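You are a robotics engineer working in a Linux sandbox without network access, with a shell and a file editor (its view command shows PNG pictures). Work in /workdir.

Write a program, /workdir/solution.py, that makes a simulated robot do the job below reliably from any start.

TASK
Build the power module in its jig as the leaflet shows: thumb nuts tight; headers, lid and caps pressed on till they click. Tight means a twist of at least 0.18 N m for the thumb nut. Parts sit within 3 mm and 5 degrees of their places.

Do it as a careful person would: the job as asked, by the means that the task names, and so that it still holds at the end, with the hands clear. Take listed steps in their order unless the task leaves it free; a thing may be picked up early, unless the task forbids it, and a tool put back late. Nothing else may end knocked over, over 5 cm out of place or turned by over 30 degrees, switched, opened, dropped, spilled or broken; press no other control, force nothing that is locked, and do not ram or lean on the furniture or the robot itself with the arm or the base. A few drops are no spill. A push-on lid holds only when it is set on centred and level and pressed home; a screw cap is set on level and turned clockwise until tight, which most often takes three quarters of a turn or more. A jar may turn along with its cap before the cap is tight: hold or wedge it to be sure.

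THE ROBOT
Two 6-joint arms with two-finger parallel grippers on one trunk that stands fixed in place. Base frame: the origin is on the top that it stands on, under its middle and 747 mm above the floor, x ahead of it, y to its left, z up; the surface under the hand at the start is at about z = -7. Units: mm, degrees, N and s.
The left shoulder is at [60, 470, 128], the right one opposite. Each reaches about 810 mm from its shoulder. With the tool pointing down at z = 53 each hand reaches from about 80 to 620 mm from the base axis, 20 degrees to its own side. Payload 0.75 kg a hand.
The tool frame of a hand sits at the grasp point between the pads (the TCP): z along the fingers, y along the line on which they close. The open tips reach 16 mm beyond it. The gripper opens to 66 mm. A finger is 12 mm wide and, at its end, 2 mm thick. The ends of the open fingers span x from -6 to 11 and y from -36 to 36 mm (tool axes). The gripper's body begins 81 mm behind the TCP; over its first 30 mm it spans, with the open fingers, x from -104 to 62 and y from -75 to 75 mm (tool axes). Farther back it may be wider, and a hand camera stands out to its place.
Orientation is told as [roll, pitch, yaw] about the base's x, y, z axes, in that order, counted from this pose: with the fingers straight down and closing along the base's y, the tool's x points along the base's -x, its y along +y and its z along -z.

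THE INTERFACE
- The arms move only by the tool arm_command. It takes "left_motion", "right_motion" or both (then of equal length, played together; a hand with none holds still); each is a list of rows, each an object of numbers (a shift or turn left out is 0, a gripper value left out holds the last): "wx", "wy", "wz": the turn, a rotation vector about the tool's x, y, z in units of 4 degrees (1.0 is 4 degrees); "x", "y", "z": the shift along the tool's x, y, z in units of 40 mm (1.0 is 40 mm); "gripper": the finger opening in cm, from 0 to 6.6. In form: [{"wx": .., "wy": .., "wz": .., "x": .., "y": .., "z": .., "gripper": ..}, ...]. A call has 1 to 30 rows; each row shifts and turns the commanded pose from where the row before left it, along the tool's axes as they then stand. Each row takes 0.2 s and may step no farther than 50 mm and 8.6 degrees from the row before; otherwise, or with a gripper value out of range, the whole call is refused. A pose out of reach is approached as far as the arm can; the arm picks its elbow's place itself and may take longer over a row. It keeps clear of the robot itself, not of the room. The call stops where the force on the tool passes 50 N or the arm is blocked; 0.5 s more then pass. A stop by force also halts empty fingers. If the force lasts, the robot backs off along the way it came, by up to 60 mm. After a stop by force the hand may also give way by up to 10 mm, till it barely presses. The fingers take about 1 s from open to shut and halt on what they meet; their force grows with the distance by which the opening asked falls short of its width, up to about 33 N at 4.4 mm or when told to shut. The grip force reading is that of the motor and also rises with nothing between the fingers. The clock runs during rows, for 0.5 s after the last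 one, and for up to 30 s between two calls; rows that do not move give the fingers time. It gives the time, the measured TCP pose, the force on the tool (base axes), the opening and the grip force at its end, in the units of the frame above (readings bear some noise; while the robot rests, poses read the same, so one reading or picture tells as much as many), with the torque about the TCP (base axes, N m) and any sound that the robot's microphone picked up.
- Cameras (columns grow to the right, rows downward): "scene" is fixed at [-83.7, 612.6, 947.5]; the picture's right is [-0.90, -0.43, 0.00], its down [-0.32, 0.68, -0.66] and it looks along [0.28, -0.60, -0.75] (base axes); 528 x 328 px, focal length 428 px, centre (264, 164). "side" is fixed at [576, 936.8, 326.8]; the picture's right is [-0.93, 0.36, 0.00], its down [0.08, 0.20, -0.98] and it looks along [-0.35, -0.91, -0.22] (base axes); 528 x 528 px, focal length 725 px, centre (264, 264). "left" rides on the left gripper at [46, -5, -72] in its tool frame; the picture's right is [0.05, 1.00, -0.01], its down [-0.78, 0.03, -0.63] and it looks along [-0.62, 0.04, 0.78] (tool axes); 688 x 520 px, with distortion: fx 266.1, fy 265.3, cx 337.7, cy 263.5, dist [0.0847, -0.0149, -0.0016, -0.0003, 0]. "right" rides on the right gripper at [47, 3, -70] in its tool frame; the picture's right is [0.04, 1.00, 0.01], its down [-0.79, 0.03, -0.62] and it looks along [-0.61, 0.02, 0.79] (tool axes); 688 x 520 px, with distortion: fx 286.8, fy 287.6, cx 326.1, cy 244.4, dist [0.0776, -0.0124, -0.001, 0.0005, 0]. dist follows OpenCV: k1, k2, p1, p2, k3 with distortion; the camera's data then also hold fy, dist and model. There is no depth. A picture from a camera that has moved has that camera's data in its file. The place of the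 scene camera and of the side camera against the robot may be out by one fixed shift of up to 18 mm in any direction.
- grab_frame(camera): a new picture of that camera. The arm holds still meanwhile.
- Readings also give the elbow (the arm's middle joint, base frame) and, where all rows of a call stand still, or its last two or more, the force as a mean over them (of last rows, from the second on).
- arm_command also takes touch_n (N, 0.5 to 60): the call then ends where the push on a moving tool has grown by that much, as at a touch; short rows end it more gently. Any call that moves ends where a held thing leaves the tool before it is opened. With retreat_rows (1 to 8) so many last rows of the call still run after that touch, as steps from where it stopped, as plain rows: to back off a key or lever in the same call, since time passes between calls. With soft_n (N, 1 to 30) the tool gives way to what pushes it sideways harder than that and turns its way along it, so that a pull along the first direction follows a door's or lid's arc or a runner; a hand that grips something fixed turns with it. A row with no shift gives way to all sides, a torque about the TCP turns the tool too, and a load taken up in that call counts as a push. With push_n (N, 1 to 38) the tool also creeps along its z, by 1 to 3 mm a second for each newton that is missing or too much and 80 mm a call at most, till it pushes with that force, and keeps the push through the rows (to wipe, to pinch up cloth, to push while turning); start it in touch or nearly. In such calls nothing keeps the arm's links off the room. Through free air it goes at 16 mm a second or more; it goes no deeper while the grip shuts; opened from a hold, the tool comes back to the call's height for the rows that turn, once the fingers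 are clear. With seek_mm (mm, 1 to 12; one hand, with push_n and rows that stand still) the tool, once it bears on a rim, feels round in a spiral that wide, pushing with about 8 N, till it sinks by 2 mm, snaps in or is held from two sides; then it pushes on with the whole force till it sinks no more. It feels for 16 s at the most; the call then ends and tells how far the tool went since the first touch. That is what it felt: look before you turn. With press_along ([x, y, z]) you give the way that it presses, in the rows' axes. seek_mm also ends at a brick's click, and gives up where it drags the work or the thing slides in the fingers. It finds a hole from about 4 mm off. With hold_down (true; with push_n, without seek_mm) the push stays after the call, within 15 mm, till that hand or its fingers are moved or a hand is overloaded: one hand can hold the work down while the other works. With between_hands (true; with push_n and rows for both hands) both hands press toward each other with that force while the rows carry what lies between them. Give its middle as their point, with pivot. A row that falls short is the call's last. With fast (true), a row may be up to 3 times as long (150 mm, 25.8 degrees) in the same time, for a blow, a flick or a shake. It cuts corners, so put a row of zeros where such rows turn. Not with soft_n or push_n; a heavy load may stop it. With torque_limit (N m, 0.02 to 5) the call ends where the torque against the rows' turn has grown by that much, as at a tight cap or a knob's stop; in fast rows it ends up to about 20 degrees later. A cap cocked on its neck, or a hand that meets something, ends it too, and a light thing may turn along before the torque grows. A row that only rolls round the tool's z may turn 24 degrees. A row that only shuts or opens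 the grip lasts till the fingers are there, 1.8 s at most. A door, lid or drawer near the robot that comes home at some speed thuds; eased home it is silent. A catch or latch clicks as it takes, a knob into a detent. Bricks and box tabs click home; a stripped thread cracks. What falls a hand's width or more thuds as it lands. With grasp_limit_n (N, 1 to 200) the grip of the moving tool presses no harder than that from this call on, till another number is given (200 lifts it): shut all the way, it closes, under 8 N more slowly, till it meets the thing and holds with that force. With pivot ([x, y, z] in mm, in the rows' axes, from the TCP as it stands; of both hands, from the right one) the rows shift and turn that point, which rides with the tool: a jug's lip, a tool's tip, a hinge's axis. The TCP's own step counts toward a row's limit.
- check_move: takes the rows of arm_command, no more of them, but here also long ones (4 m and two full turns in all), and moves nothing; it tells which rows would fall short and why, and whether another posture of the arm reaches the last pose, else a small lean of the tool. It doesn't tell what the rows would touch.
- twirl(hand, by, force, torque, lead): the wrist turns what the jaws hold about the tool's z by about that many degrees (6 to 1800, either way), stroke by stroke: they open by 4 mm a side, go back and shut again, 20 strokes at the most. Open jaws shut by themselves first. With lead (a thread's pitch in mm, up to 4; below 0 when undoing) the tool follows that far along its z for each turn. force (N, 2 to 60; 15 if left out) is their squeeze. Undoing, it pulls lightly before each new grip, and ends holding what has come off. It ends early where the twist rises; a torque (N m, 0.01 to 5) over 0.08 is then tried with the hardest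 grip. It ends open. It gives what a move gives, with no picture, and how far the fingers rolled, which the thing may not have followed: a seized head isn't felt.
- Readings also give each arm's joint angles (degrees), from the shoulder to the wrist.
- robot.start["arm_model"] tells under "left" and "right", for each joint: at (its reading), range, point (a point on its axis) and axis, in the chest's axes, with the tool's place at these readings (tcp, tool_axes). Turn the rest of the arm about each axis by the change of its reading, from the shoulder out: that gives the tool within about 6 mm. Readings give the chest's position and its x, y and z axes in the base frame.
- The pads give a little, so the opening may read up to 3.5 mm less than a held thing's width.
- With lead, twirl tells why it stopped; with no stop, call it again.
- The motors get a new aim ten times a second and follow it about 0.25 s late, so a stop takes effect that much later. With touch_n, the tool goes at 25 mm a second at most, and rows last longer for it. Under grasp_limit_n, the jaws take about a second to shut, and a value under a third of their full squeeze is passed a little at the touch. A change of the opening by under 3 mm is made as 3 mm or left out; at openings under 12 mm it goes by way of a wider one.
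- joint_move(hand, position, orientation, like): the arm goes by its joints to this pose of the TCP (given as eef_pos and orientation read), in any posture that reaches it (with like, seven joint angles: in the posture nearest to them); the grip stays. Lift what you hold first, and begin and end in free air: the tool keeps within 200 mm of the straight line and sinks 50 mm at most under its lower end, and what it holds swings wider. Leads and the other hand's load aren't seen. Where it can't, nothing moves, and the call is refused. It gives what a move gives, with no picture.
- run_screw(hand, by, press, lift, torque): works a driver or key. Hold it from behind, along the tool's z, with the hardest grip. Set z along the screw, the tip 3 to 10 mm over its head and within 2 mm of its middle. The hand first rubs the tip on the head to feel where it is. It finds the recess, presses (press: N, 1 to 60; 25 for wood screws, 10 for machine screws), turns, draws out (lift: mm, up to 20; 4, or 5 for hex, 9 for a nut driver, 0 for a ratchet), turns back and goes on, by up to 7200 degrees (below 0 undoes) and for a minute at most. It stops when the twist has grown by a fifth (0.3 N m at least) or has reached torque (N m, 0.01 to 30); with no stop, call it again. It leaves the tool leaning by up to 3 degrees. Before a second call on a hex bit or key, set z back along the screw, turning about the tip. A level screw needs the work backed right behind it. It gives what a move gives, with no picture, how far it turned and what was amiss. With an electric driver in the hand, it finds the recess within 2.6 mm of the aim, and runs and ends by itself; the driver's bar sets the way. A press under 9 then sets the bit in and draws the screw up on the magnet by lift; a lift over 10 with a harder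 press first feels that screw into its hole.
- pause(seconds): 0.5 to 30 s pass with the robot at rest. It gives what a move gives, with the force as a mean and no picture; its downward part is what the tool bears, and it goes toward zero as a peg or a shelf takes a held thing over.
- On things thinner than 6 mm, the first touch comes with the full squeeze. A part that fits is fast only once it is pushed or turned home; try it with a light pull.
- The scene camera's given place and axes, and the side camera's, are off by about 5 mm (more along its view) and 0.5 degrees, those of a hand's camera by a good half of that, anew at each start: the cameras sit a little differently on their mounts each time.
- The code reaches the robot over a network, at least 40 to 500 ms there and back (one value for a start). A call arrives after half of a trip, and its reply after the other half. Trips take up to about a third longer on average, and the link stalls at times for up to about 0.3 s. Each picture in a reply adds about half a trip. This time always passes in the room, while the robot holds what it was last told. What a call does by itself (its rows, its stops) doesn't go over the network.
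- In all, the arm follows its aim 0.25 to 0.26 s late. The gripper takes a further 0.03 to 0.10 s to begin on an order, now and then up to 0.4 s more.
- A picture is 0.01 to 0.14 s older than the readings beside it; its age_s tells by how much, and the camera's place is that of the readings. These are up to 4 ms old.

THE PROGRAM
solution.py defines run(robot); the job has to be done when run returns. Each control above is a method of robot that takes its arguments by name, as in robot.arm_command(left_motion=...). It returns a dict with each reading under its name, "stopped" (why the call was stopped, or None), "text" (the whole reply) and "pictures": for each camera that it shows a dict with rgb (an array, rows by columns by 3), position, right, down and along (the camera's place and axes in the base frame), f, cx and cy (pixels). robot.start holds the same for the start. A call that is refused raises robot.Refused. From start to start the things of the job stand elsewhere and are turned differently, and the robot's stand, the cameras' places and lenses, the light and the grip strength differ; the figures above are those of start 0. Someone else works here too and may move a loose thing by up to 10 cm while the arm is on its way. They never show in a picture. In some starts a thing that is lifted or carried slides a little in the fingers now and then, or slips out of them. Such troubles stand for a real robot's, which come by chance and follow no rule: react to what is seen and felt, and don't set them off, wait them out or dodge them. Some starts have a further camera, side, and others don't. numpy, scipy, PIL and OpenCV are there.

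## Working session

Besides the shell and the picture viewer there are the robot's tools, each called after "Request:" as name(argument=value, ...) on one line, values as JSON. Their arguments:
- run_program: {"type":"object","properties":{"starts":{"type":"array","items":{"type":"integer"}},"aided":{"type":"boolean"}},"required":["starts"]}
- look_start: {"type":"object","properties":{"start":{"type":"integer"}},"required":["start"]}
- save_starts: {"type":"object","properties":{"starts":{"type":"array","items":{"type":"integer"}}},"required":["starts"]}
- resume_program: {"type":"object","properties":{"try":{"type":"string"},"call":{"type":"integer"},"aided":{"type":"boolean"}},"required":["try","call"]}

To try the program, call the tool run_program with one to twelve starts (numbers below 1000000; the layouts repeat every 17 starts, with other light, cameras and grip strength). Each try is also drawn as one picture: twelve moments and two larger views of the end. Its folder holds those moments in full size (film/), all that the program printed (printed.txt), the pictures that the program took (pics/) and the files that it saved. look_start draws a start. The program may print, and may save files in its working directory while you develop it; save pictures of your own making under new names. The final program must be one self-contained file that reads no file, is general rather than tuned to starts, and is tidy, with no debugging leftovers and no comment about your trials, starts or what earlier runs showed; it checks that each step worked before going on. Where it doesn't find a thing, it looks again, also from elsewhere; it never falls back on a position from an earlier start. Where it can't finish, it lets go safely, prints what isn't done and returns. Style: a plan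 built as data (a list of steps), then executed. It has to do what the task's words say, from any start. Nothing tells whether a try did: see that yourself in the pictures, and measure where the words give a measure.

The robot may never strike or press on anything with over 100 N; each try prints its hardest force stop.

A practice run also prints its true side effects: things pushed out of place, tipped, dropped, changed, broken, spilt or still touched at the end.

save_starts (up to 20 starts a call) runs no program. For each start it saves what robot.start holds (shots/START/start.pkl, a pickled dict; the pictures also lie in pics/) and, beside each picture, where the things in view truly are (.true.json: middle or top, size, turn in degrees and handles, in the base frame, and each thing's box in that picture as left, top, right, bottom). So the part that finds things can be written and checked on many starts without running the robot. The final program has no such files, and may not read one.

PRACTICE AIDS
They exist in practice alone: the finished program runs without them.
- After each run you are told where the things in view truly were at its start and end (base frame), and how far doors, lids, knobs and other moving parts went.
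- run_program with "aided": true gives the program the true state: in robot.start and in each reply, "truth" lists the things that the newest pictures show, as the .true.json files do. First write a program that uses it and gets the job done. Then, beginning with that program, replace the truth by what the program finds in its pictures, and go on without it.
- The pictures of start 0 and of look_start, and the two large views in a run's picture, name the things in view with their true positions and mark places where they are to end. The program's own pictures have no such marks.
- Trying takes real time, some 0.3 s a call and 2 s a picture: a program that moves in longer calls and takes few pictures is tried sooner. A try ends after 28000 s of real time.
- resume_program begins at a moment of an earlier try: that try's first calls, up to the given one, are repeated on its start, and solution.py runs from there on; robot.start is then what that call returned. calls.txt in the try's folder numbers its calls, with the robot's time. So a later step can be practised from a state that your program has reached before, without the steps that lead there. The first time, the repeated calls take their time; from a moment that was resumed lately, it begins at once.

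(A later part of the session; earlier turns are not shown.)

View /workdir/v/m.png

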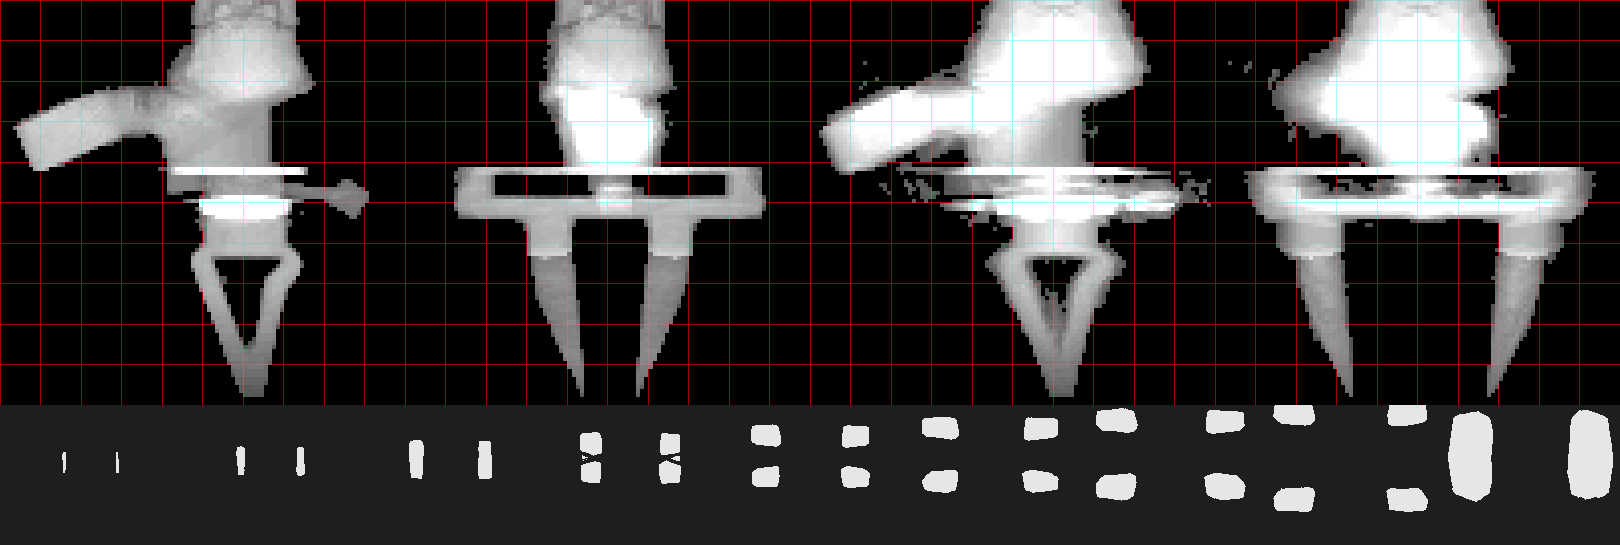

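```bash
cd /workdir && ls && cat build.py && wc -l src/*.py dev/*.py && cat src/10_geometry.py src/20_hand.py
```

```text
__pycache__
a1.py
an1.py
an10.py
an11.py
an12.py
an13.py
an14.py
an15.py
an16.py
an2.py
an3.py
an4.py
an5.py
an6.py
an7.py
an8.py
an9.py
ba.py
build.py
dev
jig0.pkl
jig1.pkl
kin.py
lay.py
mont.py
off.py
par1.pkl
par2.pkl
parts.pkl
pics
poses.pkl
poses2.pkl
runs
shots
sol.py
solution.py
src
start0
tr.py
v
vis0.py
import glob,sys
code='\n\n'.join(open(f).read().rstrip()+'\n' for f in sorted(glob.glob('/workdir/src/*.py')))
open('/workdir/sol.py','w').write(code)
for d in sys.argv[1:]: code+='\n\n'+open(f'/workdir/dev/{d}.py').read()
if sys.argv[1:]: code='import os\nos.environ["OMP_NUM_THREADS"]=os.environ["OPENBLAS_NUM_THREADS"]="1"\n'+code
open('/workdir/solution.py','w').write(code);compile(code,'solution.py','exec');print(len(code.split('\n')),'lines')
  202 src/10_geometry.py
   25 src/20_hand.py
  177 src/30_vision.py
  180 src/40_arm.py
   33 src/50_models.py
   95 src/60_world.py
  119 src/70_calibration.py
   26 dev/log.py
   53 dev/survey.py
  910 total
"""Builds the power module in its jig, as the leaflet shows.

The hand cameras first calibrate both arms against the jig. Every part is then found by its
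colour, measured by fitting the edges of its model, carried to its seat and checked there.
Lengths are in mm, forces in N; a "place" is a 4 x 4 pose in the base frame.
"""
import itertools
from collections import namedtuple
from dataclasses import dataclass, field

import cv2
import numpy as np

DEG = np.pi / 180
X, Y, Z = np.eye(3)


# ---------------------------------------------------------------- geometry

def unit(v):
    return v / (np.linalg.norm(v, axis=-1, keepdims=True) + 1e-12)


def shift(offset):
    """The pose (or stack of poses) that only shifts."""
    offset = np.asarray(offset, float)
    pose = np.tile(np.eye(4), offset.shape[:-1] + (1, 1))
    pose[..., :3, 3] = offset
    return pose


def spin(axis, angle):
    """The pose (or stack of poses) that only turns about axis 'x', 'y' or 'z'."""
    i, j = {'x': (1, 2), 'y': (2, 0), 'z': (0, 1)}[axis]
    pose = np.tile(np.eye(4), np.shape(angle) + (1, 1))
    pose[..., i, i] = pose[..., j, j] = np.cos(angle)
    pose[..., j, i], pose[..., i, j] = np.sin(angle), -np.sin(angle)
    return pose


def inv(pose):
    result = pose.copy()
    result[..., :3, :3] = np.swapaxes(pose[..., :3, :3], -1, -2)
    result[..., :3, 3:] = -result[..., :3, :3] @ pose[..., :3, 3:]
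    return result


def apply(pose, points):
    """Points moved by one pose, or a list of points moved by each of a stack of poses."""
    moved = np.asarray(points, float) @ np.swapaxes(pose[..., :3, :3], -1, -2)
    return moved + (pose[:3, 3] if pose.ndim == 2 else pose[..., None, :3, 3])


def twist(vector):
    """The pose for a shift and a rotation vector."""
    pose = shift(vector[:3])
    pose[:3, :3] = cv2.Rodrigues(np.asarray(vector[3:6], float))[0]
    return pose


def untwist(pose):
    turn = pose[:3, :3]
    sine = (turn - turn.T)[[2, 0, 1], [1, 2, 0]] / 2
    angle = np.arctan2(np.linalg.norm(sine), (np.trace(turn) - 1) / 2)
    return np.r_[pose[:3, 3], unit(sine) * angle if angle < 3 else cv2.Rodrigues(turn)[0].ravel()]


def adjoint(pose):
    """Carries a small twist from a pose's own axes to those of its parent."""
    turn = pose[:3, :3]
    return np.block([[turn, np.cross(pose[:3, 3], turn.T).T], [np.zeros((3, 3)), turn]])


def angle_between(a, b):
    return np.arccos(np.clip((unit(a) * unit(b)).sum(-1), -1, 1))


def grid(*axes):
    """Every combination of the given values, one flat array for each axis."""
    return [a.ravel() for a in np.meshgrid(*[np.asarray(a, float) for a in axes], indexing='ij')]


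def around(count):
    return np.arange(count) * 2 * np.pi / count


DOWN = spin('y', np.pi)


# ---------------------------------------------------------------- shapes

Disc = namedtuple('Disc', 'diameter x y', defaults=(0, 0))
Solid = namedtuple('Solid', 'outline foot top edges', defaults=('top foot side',))
Mark = namedtuple('Mark', 'outline height facing', defaults=(1,))


def box(length, width, x=0, y=0):
    return np.array([[-1, -1], [1, -1], [1, 1], [-1, 1]]) * [length / 2, width / 2] + [x, y]


def at_height(points, z):
    return np.c_[points, np.full(len(points), float(z))]


def trace(outline, step):
    """Points along a disc or an anticlockwise polygon, with their outward normals."""
    if isinstance(outline, Disc):
        angles = around(max(10, int(np.pi * outline.diameter / min(step, 2.5))))
        normals = np.c_[np.cos(angles), np.sin(angles)]
        return outline[1:] + outline.diameter / 2 * normals, normals
    points, normals = [], []
    for a, b in zip(outline, np.roll(outline, -1, 0)):
        count = max(3, int(np.linalg.norm(b - a) / step))
        points.append(a + np.outer((np.arange(count) + .75) / (count + .5), b - a))
        normals.append(np.tile(unit(b - a)[::-1] * [1, -1], (count, 1)))
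    return np.vstack(points), np.vstack(normals)


class Hull:
    """A union of convex bodies, each given by its planes (outward normal, distance)."""

    def __init__(self, bodies):
        self.planes = np.vstack(bodies)
        self.first = np.cumsum([0] + [len(body) for body in bodies[:-1]])

    def distance(self, points):
        beyond = points @ self.planes[:, :3].T - self.planes[:, 3]
        return np.maximum.reduceat(beyond, self.first, 1).min(1)

    def hides(self, points, eye, grow=-.15):
        """Whether the hull lies between each point and the eye."""
        beyond = points @ self.planes[:, :3].T - self.planes[:, 3] - grow
        slope = (eye - points) @ self.planes[:, :3].T
        slope[abs(slope) < 1e-9] = 1e-9
        enter = np.maximum.reduceat(np.where(slope < 0, -beyond / slope, 0), self.first, 1)
        leave = np.minimum.reduceat(np.where(slope > 0, -beyond / slope, 1), self.first, 1)
        return (np.maximum(enter, 0) < np.minimum(leave, 1)).any(1)


class Shape(Hull):
    """A model made of upright prisms and flat marks, with the edges that a camera sees."""

    def __init__(self, solids, marks=(), step=3, scale=1.):
        bodies, skin, edges, rounds = [], [], [np.zeros((0, 12))], [np.zeros((0, 5))]
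        for outline, foot, top, shown in solids:
            points, normals = trace(outline, step)
            out = at_height(normals, 0)
            for name, z, facing in (('top', top, Z), ('foot', foot, -Z)):
                skin.append(at_height(points[::4], z))
                if name in shown:
                    edges.append(np.c_[at_height(points, z), np.cross(Z, out), out, 0 * out + facing])
            count = int((top - foot) / step) if 'side' in shown else 0
            heights = foot + (top - foot) * (np.arange(count) + .75) / (count + .5)
            if isinstance(outline, Disc):
                rounds += [[[outline.x, outline.y, outline.diameter / 2, z, way]] for z in heights for way in (-1, 1)]
                walls = np.c_[np.cos(around(12)), np.sin(around(12))]
                reach = walls @ outline[1:] + .485 * outline.diameter
            else:
                walls = unit(np.roll(outline, -1, 0) - outline)[:, ::-1] * [1, -1]
                reach = (walls * outline).sum(1)
                out = at_height(walls, 0)
                edges += [np.c_[at_height(outline, z), 0 * out + Z, out, np.roll(out, 1, 0)] for z in heights]
            bodies.append(np.vstack([np.c_[at_height(walls, 0), reach], [0, 0, 1, top], [0, 0, -1, -foot]]))
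        for outline, z, facing in marks:
            points, normals = trace(outline, step)
            out = at_height(normals, 0)
            edges.append(np.c_[at_height(points, z), np.cross(Z, out), 0 * out + facing * Z, 0 * out + facing * Z])
        super().__init__(bodies)
        self.edges, self.rounds, self.skin = np.vstack(edges), np.vstack(rounds), np.vstack(skin) * scale
        self.planes[:, 3] *= scale
        self.edges[:, :3] *= scale
        self.rounds[:, :4] *= scale
        self.low, self.high = self.skin.min(0), self.skin.max(0)
        self.middle = (self.low + self.high) / 2

    def seen_from(self, eye):
        """The edge points that an eye sees, and the way that the edge runs at each."""
        points, along, face, other_face = np.split(self.edges, 4, 1)
        sight = unit(eye - points)
        facing = np.maximum((sight * face).sum(1), (sight * other_face).sum(1)) > .08
        x, y, radius, z, way = self.rounds.T
        bearing = np.arctan2(eye[1] - y, eye[0] - x)
        bearing += way * np.arccos(radius / np.maximum(radius, np.hypot(eye[0] - x, eye[1] - y)))
        limbs = np.c_[x + radius * np.cos(bearing), y + radius * np.sin(bearing), z]
        points, along = np.vstack([points[facing], limbs]), np.vstack([along[facing], 0 * limbs + Z])
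        seen = (abs((unit(eye - points) * along).sum(1)) < .97) & ~self.hides(points, eye)
        return points[seen], along[seen]


@dataclass(eq=False)
class Thing:
    name: str
    shape: Hull
    place: np.ndarray

    @property
    def middle(self):
        return apply(self.place, self.shape.middle)

    def hides(self, points, eye, grow):
        local = inv(self.place)
        return self.shape.hides(apply(local, points), apply(local, eye), grow)
# ---------------------------------------------------------------- the hand's shape

# Sections of a finger in tool axes: z, least and greatest x, inner and outer y beyond half the opening.
FINGER = np.array([[15.7, -1.2, 8.5, .2, 1.9], [0, -7.5, 11.8, 1.4, 8.7], [-20, -15.5, 16.2, 3, 17.7],
                   [-40, -23.2, 22.5, 4.5, 25.5], [-50, -25, 28, 5.8, 26.7], [-72, -21, 21, 7, 30]])
TIP = np.array([3.6, 0, 15.7])


def finger_corners(depths, opening, grow=0.):
    """Corners of both fingers' sections at the given tool z: [finger, section, corner, xyz]."""
    z, x0, x1, y0, y1 = [np.interp(depths, FINGER[::-1, 0], column[::-1]) for column in FINGER.T]
    corners = np.stack([np.c_[x, y + opening / 2, z + grow]
                        for x in (x0 - grow, x1 + grow) for y in (y0 - grow, y1 + grow)], 1)
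    return np.stack([corners, corners * [1, -1, 1]])


def hand_balls(opening):
    """Balls (x, y, z, radius) in tool axes that cover the fingers, the hand and the wrist."""
    corners = finger_corners([15.7, 12, 8, 4, 0, -6, -13, -21, -30, -40, -50, -62], opening)
    fingers = np.concatenate([corners, (corners[:, :, :2] + corners[:, :, 2:]) / 2], 2).reshape(-1, 3)
    rail = [(x, y, -85, 19) for x in (-11, 11) for y in range(-64, 65, 16)]
    camera = [(52, y, -80, 14) for y in (-5, 5)]
    bracket = [(x, y, z, 19) for x, z in ((-97, -111), (-78, -121), (-55, -124), (-30, -105)) for y in (-11, 11)]
    wrist = [(0, 0, z, 42) for z in (-130, -165, -200)]
    return np.vstack([np.c_[fingers, np.clip(-fingers[:, 2] / 15, 0, 4)], rail, camera, bracket, wrist])
```

```bash
cd /workdir && cat src/00*.py 2>/dev/null; cat src/30_vision.py src/40_arm.py
```

```text
# ---------------------------------------------------------------- pictures and model fitting

class Picture:
    """A hand camera's picture, with the arm's state when it was taken."""

    def __init__(self, raw, arm):
        self.rgb = np.ascontiguousarray(raw['rgb'], np.uint8)
        self.smooth = cv2.GaussianBlur(self.rgb, (0, 0), .6)
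        self.lens = np.array([[raw['f'], 0, raw['cx']], [0, raw.get('fy', raw['f']), raw['cy']], [0, 0, 1]])
        self.distortion = np.array(raw.get('dist', np.zeros(5)), float)
        self.arm, self.opening = arm, arm.opening
        self.joints = (arm.joints + arm.joints_read_at(camera_pose(raw) @ inv(arm.mount))) / 2
        self.blind = self.finger_mask(.7 if arm.calibrated else 7)

    @property
    def camera(self):
        return self.arm.tool_at(self.joints) @ self.arm.eye

    def project(self, points):
        """Pixels of points that are given in the camera's axes."""
        k1, k2, p1, p2 = self.distortion[:4]
        x, y = np.moveaxis(points[..., :2] / np.maximum(points[..., 2:], 1e-3), -1, 0)
        r = np.minimum(x * x + y * y, 4)
        bulge = 1 + k1 * r + k2 * r * r
        bent = np.stack([x * bulge + 2 * p1 * x * y + p2 * (r + 2 * x * x),
                         y * bulge + 2 * p2 * x * y + p1 * (r + 2 * y * y)], -1)
        return bent * self.lens.diagonal()[:2] + self.lens[:2, 2]

    def on_level(self, pixels, z):
        """Where the rays through these pixels come down to height z; nan where they don't."""
        pixels = np.asarray(pixels, float).reshape(-1, 1, 2)
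        flat = cv2.undistortPointsIter(pixels, self.lens, self.distortion, None, None, (3, 20, 1e-6))
        camera = self.camera
        rays = unit(at_height(flat[:, 0], 1)) @ camera[:3, :3].T
        return camera[:3, 3] + rays * (z - camera[2, 3]) / np.where(rays[:, 2:] < -.1, rays[:, 2:], np.nan)

    def finger_mask(self, grow):
        mask = np.pad(np.zeros(np.subtract(self.rgb.shape[:2], 6), np.uint8), 3, constant_values=1)
        corners = finger_corners([15.7, 8, 0, -10, -20, -30, -40, -50, -72], self.opening, grow)
        for finger in self.project(apply(inv(self.arm.eye), corners)):
            for pair in zip(finger, finger[1:]):
                cv2.fillConvexPoly(mask, cv2.convexHull(np.rint(np.vstack(pair)).astype(np.int32)), 1)
        return mask

    def is_blind(self, pixels):
        rows, columns = self.blind.shape
        column, row = np.moveaxis(np.rint(np.clip(pixels, 0, [columns - 1, rows - 1])).astype(int), -1, 0)
        return self.blind[row, column] > 0

    def colours_at(self, points):
        """The colours at a sheet of points in the base frame; nan where they are out of sight."""
        pixels = self.project(apply(inv(self.camera), points))
        colours = cv2.remap(self.rgb, pixels.astype(np.float32), None, cv2.INTER_LINEAR).astype(np.float32)
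        colours[self.is_blind(pixels)] = np.nan
        return colours

    def edge_field(self):
        """At each pixel the direction of the edge there, as a doubled angle; near zero where it is plain."""
        gx, gy = [cv2.Sobel(self.smooth, cv2.CV_32F, a, 1 - a, scale=1 / 8) for a in (1, 0)]
        total = np.ones((1, 3), np.float32)
        a, b = cv2.transform(gx * gx - gy * gy, total), cv2.transform(2 * gx * gy, total)
        return np.dstack([a, b]) * ((self.blind == 0) / (cv2.magnitude(a, b) + 60))[..., None]

    def nearest_edges(self, pixels, normals, radius):
        """How far along each normal the likeliest edge lies, and how distinct it is (0 to 1)."""
        steps = np.arange(-radius - 1, radius + 1.01, .5)
        lines = pixels[:, None] + steps[:, None] * normals[:, None]
        aside = normals[:, None, ::-1] * [1, -1]
        profile = sum(cv2.remap(self.smooth, np.float32(lines + k * aside), None, cv2.INTER_CUBIC) / 3
                      for k in (-1, 0, 1))
        slope = np.linalg.norm(profile[:, 3:] - profile[:, :-3], axis=2) / 1.5
        before, peak, after, steps = slope[:, :-2], slope[:, 1:-1], slope[:, 2:], steps[2:-3] + .25
        usable = (peak >= before) & (peak > after) & (peak > 2.5) & ~self.is_blind(lines[:, 2:-3])
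        merit = usable * np.sqrt(peak) * np.exp(-.5 * (steps / (.6 * radius)) ** 2)
        best = np.arange(len(pixels)), merit.argmax(1)
        before, peak, after = before[best], peak[best], after[best]
        between = np.clip(.25 * (before - after) / np.minimum(before - 2 * peak + after, -1e-6), -.5, .5)
        return steps[best[1]] + between, usable[best] * peak ** 2 / (peak ** 2 + 40)


View = namedtuple('View', 'picture camera slack', defaults=(.01,))
Fit = namedtuple('Fit', 'place score count information')


def camera_pose(raw):
    left, _, right = np.linalg.svd(np.array([raw['right'], raw['down'], raw['along']]).T)
    pose = shift(raw['position'])
    pose[:3, :3] = left @ right
    return pose


def visible_edges(view, shape, place, others=()):
    """The model's edge points that a view shows, with their pixels and their normals in the picture."""
    eye, to_camera = view.camera[:3, 3], inv(view.camera)
    points, along = shape.seen_from(apply(inv(place), eye))
    points, along = apply(place, points), along @ place[:3, :3].T
    pixels = view.picture.project(apply(to_camera, points))
    runs = unit(view.picture.project(apply(to_camera, points + .1 * along)) - pixels)
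    seen = ~view.picture.is_blind(pixels) & (apply(to_camera, points)[:, 2] > 10)
    for other in others:
        if seen.any():
            seen[seen] = ~other.hides(points[seen] + 1.5 * unit(eye - points[seen]), eye, .3)
    return points[seen], pixels[seen], runs[seen, ::-1] * [1, -1]


def best_slide(edge_field, pixels, normals, reach):
    """The shift in the picture that lays the model's edges best on the edges there, and how well."""
    steps = np.arange(-reach, reach + 1, max(1, reach // 8))
    slides = np.c_[tuple(grid(steps, steps))].astype(int)
    rows, columns = edge_field.shape[:2]
    at = np.clip(np.rint(pixels).astype(int) + slides[:, None], 0, [columns - 1, rows - 1])
    doubled = np.c_[normals[:, 0] ** 2 - normals[:, 1] ** 2, 2 * normals.prod(1)]
    agreement = edge_field.reshape(-1, 2).take(at @ [1, columns], 0).reshape(len(slides), -1) @ doubled.ravel()
    return slides[agreement.argmax()], agreement.max() / (len(pixels) + 10)


def fit(shape, start, views, spread, radii=(4, 3, 2, 2), others=(), slide=0):
    """Moves a model from its start place until its edges lie on those in the views.

    spread tells how far the start may be out: mm along, and degrees about, the frame's axes.
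    Each view may besides be out by its own slack. With slide, each picture is first searched
    that many pixels around.
    """
    centre = apply(start, shape.middle)
    prior = np.diag((np.array(spread) * [1, 1, 1, DEG, DEG, DEG]) ** -2.)
    place, total, slacks = start, np.zeros(6), np.zeros((len(views), 3))
    for radius in radii:
        matches = {}
        for index, view in enumerate(views):
            points, pixels, normals = visible_edges(view, shape, shift(slacks[index]) @ place, others)
            if len(points) < 10:
                continue
            jump = np.zeros(2)
            if slide:
                field_of_edges = cv2.GaussianBlur(view.picture.edge_field(), (0, 0), max(1, slide / 12))
                jump = best_slide(field_of_edges, pixels, normals, slide)[0]
            offset, weight = view.picture.nearest_edges(pixels + jump, normals, radius)
            nudged = view.picture.project(apply(inv(view.camera), points + .01 * np.eye(3)[:, None]))
            slope = 100 * ((nudged - pixels) * normals).sum(2).T
            slope = np.c_[slope, np.cross(points - centre - total[:3], slope)]
            matches[index] = [slope, offset + normals @ jump + slope[:, :3] @ slacks[index], weight, offset]
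        if not matches:
            return Fit(start, 0., 0, prior * 0)
        for _ in range(4):
            information, pull, coupled = prior * 0, -prior @ total, {}
            for index, (slope, offset, weight, error) in matches.items():
                weighted = slope.T * (4 * weight / (1 + (error / (.3 * radius)) ** 2) ** 2)
                block, drive = weighted @ slope, weighted @ offset
                give = np.linalg.inv(block[:3, :3] + np.eye(3) / views[index].slack ** 2)
                information = information + block - block[:, :3] @ give @ block[:3]
                pull += drive - block[:, :3] @ give @ drive[:3]
                coupled[index] = give, block, drive
            step = np.linalg.solve(information + prior, pull)
            for index, (give, block, drive) in coupled.items():
                slacks[index] = give @ (drive[:3] - block[:3] @ step)
                slope, offset = matches[index][:2]
                matches[index][3] = offset - slope @ step - slope[:, :3] @ slacks[index]
        pivot = shift(centre + total[:3])
        place, total, slide = pivot @ twist(step) @ inv(pivot) @ place, total + step, 0
    weight, error = [np.concatenate([match[k] for match in matches.values()]) for k in (2, 3)]
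    return Fit(place, (weight / (1 + (error / .8) ** 4)).mean(), len(weight), information)


def sweep(shape, guesses, view, edge_field, reach, keep=3):
    """The few guesses that fit a view best, each shifted on its level to where it does."""
    ranked = []
    for place in guesses:
        points, pixels, normals = visible_edges(view, shape, place)
        if len(points) > 15:
            thin = slice(None, None, 1 + len(points) // 120)
            jump, agreement = best_slide(edge_field, pixels[thin], normals[thin], reach)
            ranked.append((agreement, place, points.mean(0), jump))
    best = []
    for _, place, middle, jump in sorted(ranked, key=lambda entry: -entry[0])[:keep]:
        pixel = view.picture.project(apply(inv(view.camera), middle))
        best.append(shift(np.nan_to_num(view.picture.on_level(pixel + jump, middle[2])[0] - middle)) @ place)
    return best
# ---------------------------------------------------------------- the arms

UPPER_ARM, FOREARM, HAND = np.array([59.55, 0, 300]), 300., 199.75
LIMITS = np.array([[-120, -95, 24, -160, 14, -170], [120, 66, 165, 160, 121, 170]]) * DEG
COMPLIANCE = np.array([1, .25, .3, .45, .35, 3]) * DEG / 1000      # radians for each N mm at a joint
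SAG = np.array([0, .16, .25, .35, .27, 0]) * DEG / 1000            # the same for the arm's own weight
DEAD_BAND = np.array([.27, .12, .5, .15, .15, .38]) * DEG          # how far friction lets a joint trail
DEAD_BAND_PER_LOAD = np.array([0, .085, 0, 0, 0, 0]) * DEG / 1000


class Trouble(Exception):
    """Something didn't go as planned; the step may be tried anew."""


def links(joints):
    """The six joints' frames and then the tool's, from the shoulder; joints may be a stack."""
    frames, frame = [], np.eye(4)
    for axis, angle, link in zip('zyyzyz', np.moveaxis(joints, -1, 0),
                                 (0 * Z, UPPER_ARM, FOREARM * Z, 0 * Z, HAND * Z, 0 * Z)):
        frames.append(frame @ spin(axis, angle))
        frame = frames[-1] @ shift(link)
    return frames + [frame]


def joints_for(tool):
    """The joint angles for a tool pose, or a stack of them, from the shoulder; nan if out of reach."""
    x, y, z = np.moveaxis(tool[..., :3, 3] - HAND * tool[..., :3, 2], -1, 0)
    upper, crank = np.linalg.norm(UPPER_ARM), np.arctan2(UPPER_ARM[0], UPPER_ARM[2])
    cosine = (x * x + y * y + z * z - upper ** 2 - FOREARM ** 2) / (2 * upper * FOREARM)
    bend = np.arccos(np.where(abs(cosine) <= 1, cosine, np.nan))
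    waist = np.arctan2(y, x)
    lean = np.arctan2(np.hypot(x, y), z) - np.arctan2(FOREARM * np.sin(bend), upper + FOREARM * cosine)
    wrist = spin('y', -lean - bend) @ spin('z', -waist) @ tool
    return np.stack([waist, lean - crank, bend + crank, np.arctan2(wrist[..., 1, 2], wrist[..., 0, 2]),
                     np.arccos(np.clip(wrist[..., 2, 2], -1, 1)), np.arctan2(wrist[..., 2, 1], -wrist[..., 2, 0])], -1)


def joint_axes(frames):
    return np.array([frame[:3, k] for frame, k in zip(frames, (2, 1, 1, 2, 1, 2))])


def torques(frames, point, force):
    """What a force at a point of the hand asks of each joint."""
    levers = point - np.array([frame[:3, 3] for frame in frames[:6]])
    return (np.cross(levers, force) * joint_axes(frames)).sum(1)


def weight_torques(frames, payload):
    shoulder, elbow, wrist, tool = [frames[k][:3, 3] for k in (1, 2, 4, 6)]
    weights = [(1, 7.8, .32 * shoulder + .68 * elbow), (2, 7.2, .37 * elbow + .63 * wrist),
               (4, 9.4, .51 * wrist + .49 * tool), (4, payload, tool)]
    return sum(torques(frames, point, -weight * Z) * (np.arange(6) <= last) for last, weight, point in weights)


def spare_travel(joints):
    """The least distance of any joint from its limits, in degrees; negative beyond them."""
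    return np.nan_to_num(np.minimum(joints - LIMITS[0], LIMITS[1] - joints).min(-1) / DEG, nan=-99)


class Arm:
    """One arm: its readings, its calibration, and motion that allows for sag and friction."""

    def __init__(self, robot, side):
        self.robot, self.side = robot, side
        self.sign = 1 if side == 'left' else -1
        self.shoulder = shift(np.add(robot.start['chest position'], [60, 470 * self.sign, 0]))
        self.errors = np.zeros(18)          # twist of the base, offsets of the joints, twist of the camera
        self.calibrated = False
        self.payload = 0.
        self.trail = np.zeros((3, 6))       # what each joint has lately trailed beyond the model, by direction
        self.way = np.zeros(6, int)
        self.note(robot.start)
        self.aim = self.reading
        self.mounts = []
        self.photograph()

    def note(self, reply):
        roll, pitch, yaw = np.array(reply[self.side + '_orientation']) * DEG
        self.reading = shift(reply[self.side + '_eef_pos']) @ spin('z', yaw) @ spin('y', pitch) @ spin('x', roll) @ DOWN
        self.joints = self.joints_read_at(self.reading)
        self.opening = reply[self.side + '_grip_width']
        self.reply = reply

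    def photograph(self):
        raw = self.robot.grab_frame(camera=self.side)['pictures'][self.side]
        if not self.calibrated:
            self.mounts.append(untwist(inv(self.reading) @ camera_pose(raw)))
            self.mount = twist(np.mean(self.mounts, 0))
        return Picture(raw, self)

    @property
    def base(self):
        return self.shoulder @ twist(self.errors[:6])

    @property
    def eye(self):
        """The camera's true pose in tool axes."""
        return self.mount @ twist(self.errors[12:])

    @property
    def tool(self):
        return self.tool_at(self.joints)

    def joints_read_at(self, reading):
        return joints_for(inv(self.shoulder) @ reading)

    def frames_at(self, joints):
        return [self.base @ frame for frame in links(joints + self.errors[6:12])]

    def tool_at(self, joints):
        return self.base @ links(joints + self.errors[6:12])[-1]

    def solve(self, tool):
        """The joint readings at which the tool truly has this pose."""
        return joints_for(inv(self.base) @ tool) - self.errors[6:12]

    def command(self, rows, **options):
        """Plays rows; a stop raises Trouble."""
        for first in range(0, len(rows), 30):
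            self.note(self.robot.arm_command(**{self.side + '_motion': rows[first:first + 30]}, **options))
            if self.reply['stopped']:
                self.aim = self.reading
                raise Trouble(f'the {self.side} arm stopped: {self.reply["stopped"]}')

    def send(self, aims, rest=0):
        """Commands these joint angles one after the other, then rests for so many rows."""
        rows = []
        if np.isnan(aims).any():
            raise Trouble(f'a pose is out of the {self.side} arm\'s reach')
        for aim in self.shoulder @ links(np.array(aims))[-1]:
            step = untwist(inv(self.aim) @ aim)
            count = int(max(np.linalg.norm(step[:3]) / 49, np.linalg.norm(step[3:]) / (8.5 * DEG))) + 1
            for k in range(count):
                row = untwist(inv(twist(step * k / count)) @ twist(step * (k + 1) / count))
                rows.append(dict(zip(('x', 'y', 'z', 'wx', 'wy', 'wz'), map(float, row / np.repeat([40, 4 * DEG], 3)))))
            self.aim = aim
        self.command(rows + [{'x': 0.}] * rest)

    def follow(self, path, rest=1):
        """Moves through these joint angles, aiming past each by what the joints will sag and trail."""
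        aims, reached = [], self.joints
        self.way = np.zeros(6, int)
        for joints in path:
            moving = abs(joints - reached) > np.array([.03, .05, .08, .1, .12, .15]) * DEG
            self.way = np.where(moving, np.where(joints > reached, 1, -1), self.way)
            reached = np.where(moving, joints, reached)
            load = weight_torques(links(joints), self.payload)
            trail = self.way * (DEAD_BAND + DEAD_BAND_PER_LOAD * abs(load)) + self.trail[self.way, range(6)]
            aims.append(joints - SAG * load + trail)
        self.send(aims, rest)

    def learn(self, wanted, gain):
        """Takes in how far the joints have trailed the last move, which ended in free air."""
        self.trail[self.way, range(6)] += gain * abs(self.way) * np.clip(wanted - self.joints, -.7 * DEG, .7 * DEG)

    def resync(self):
        """Tells the robot the present aim outright, so that no drift builds up between the rows."""
        aim = self.shoulder @ links(self.joints - SAG * weight_torques(links(self.joints), self.payload))[-1]
        turn = aim @ DOWN
        angles = np.arctan2(turn[2, 1], turn[2, 2]), -np.arcsin(turn[2, 0]), np.arctan2(turn[1, 0], turn[0, 0])
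        try:
            self.note(self.robot.joint_move(hand=self.side, position=aim[:3, 3].tolist(),
                                            orientation=np.degrees(angles).tolist(),
                                            like=list(self.reply[self.side + '_joint angles'])))
            self.aim = self.reading if self.reply['stopped'] else aim
        except self.robot.Refused:
            pass

    def line(self, *tools, step=10., rest=1):
        """Moves the tool in straight lines through these true poses, by so many mm a row."""
        path, here = [], self.tool
        for tool in tools:
            move = untwist(inv(here) @ tool)
            count = int(max(np.linalg.norm(move[:3]) / step, np.linalg.norm(move[3:]) / (5 * DEG))) + 1
            path += [here @ twist(move * (k + 1) / count) for k in range(count)]
            here = tool
        self.follow(self.solve(np.array(path)), rest)

    def grip(self, opening, **options):
        self.command([{'gripper': float(np.clip(opening, 0, 66)) / 10}], **options)
```

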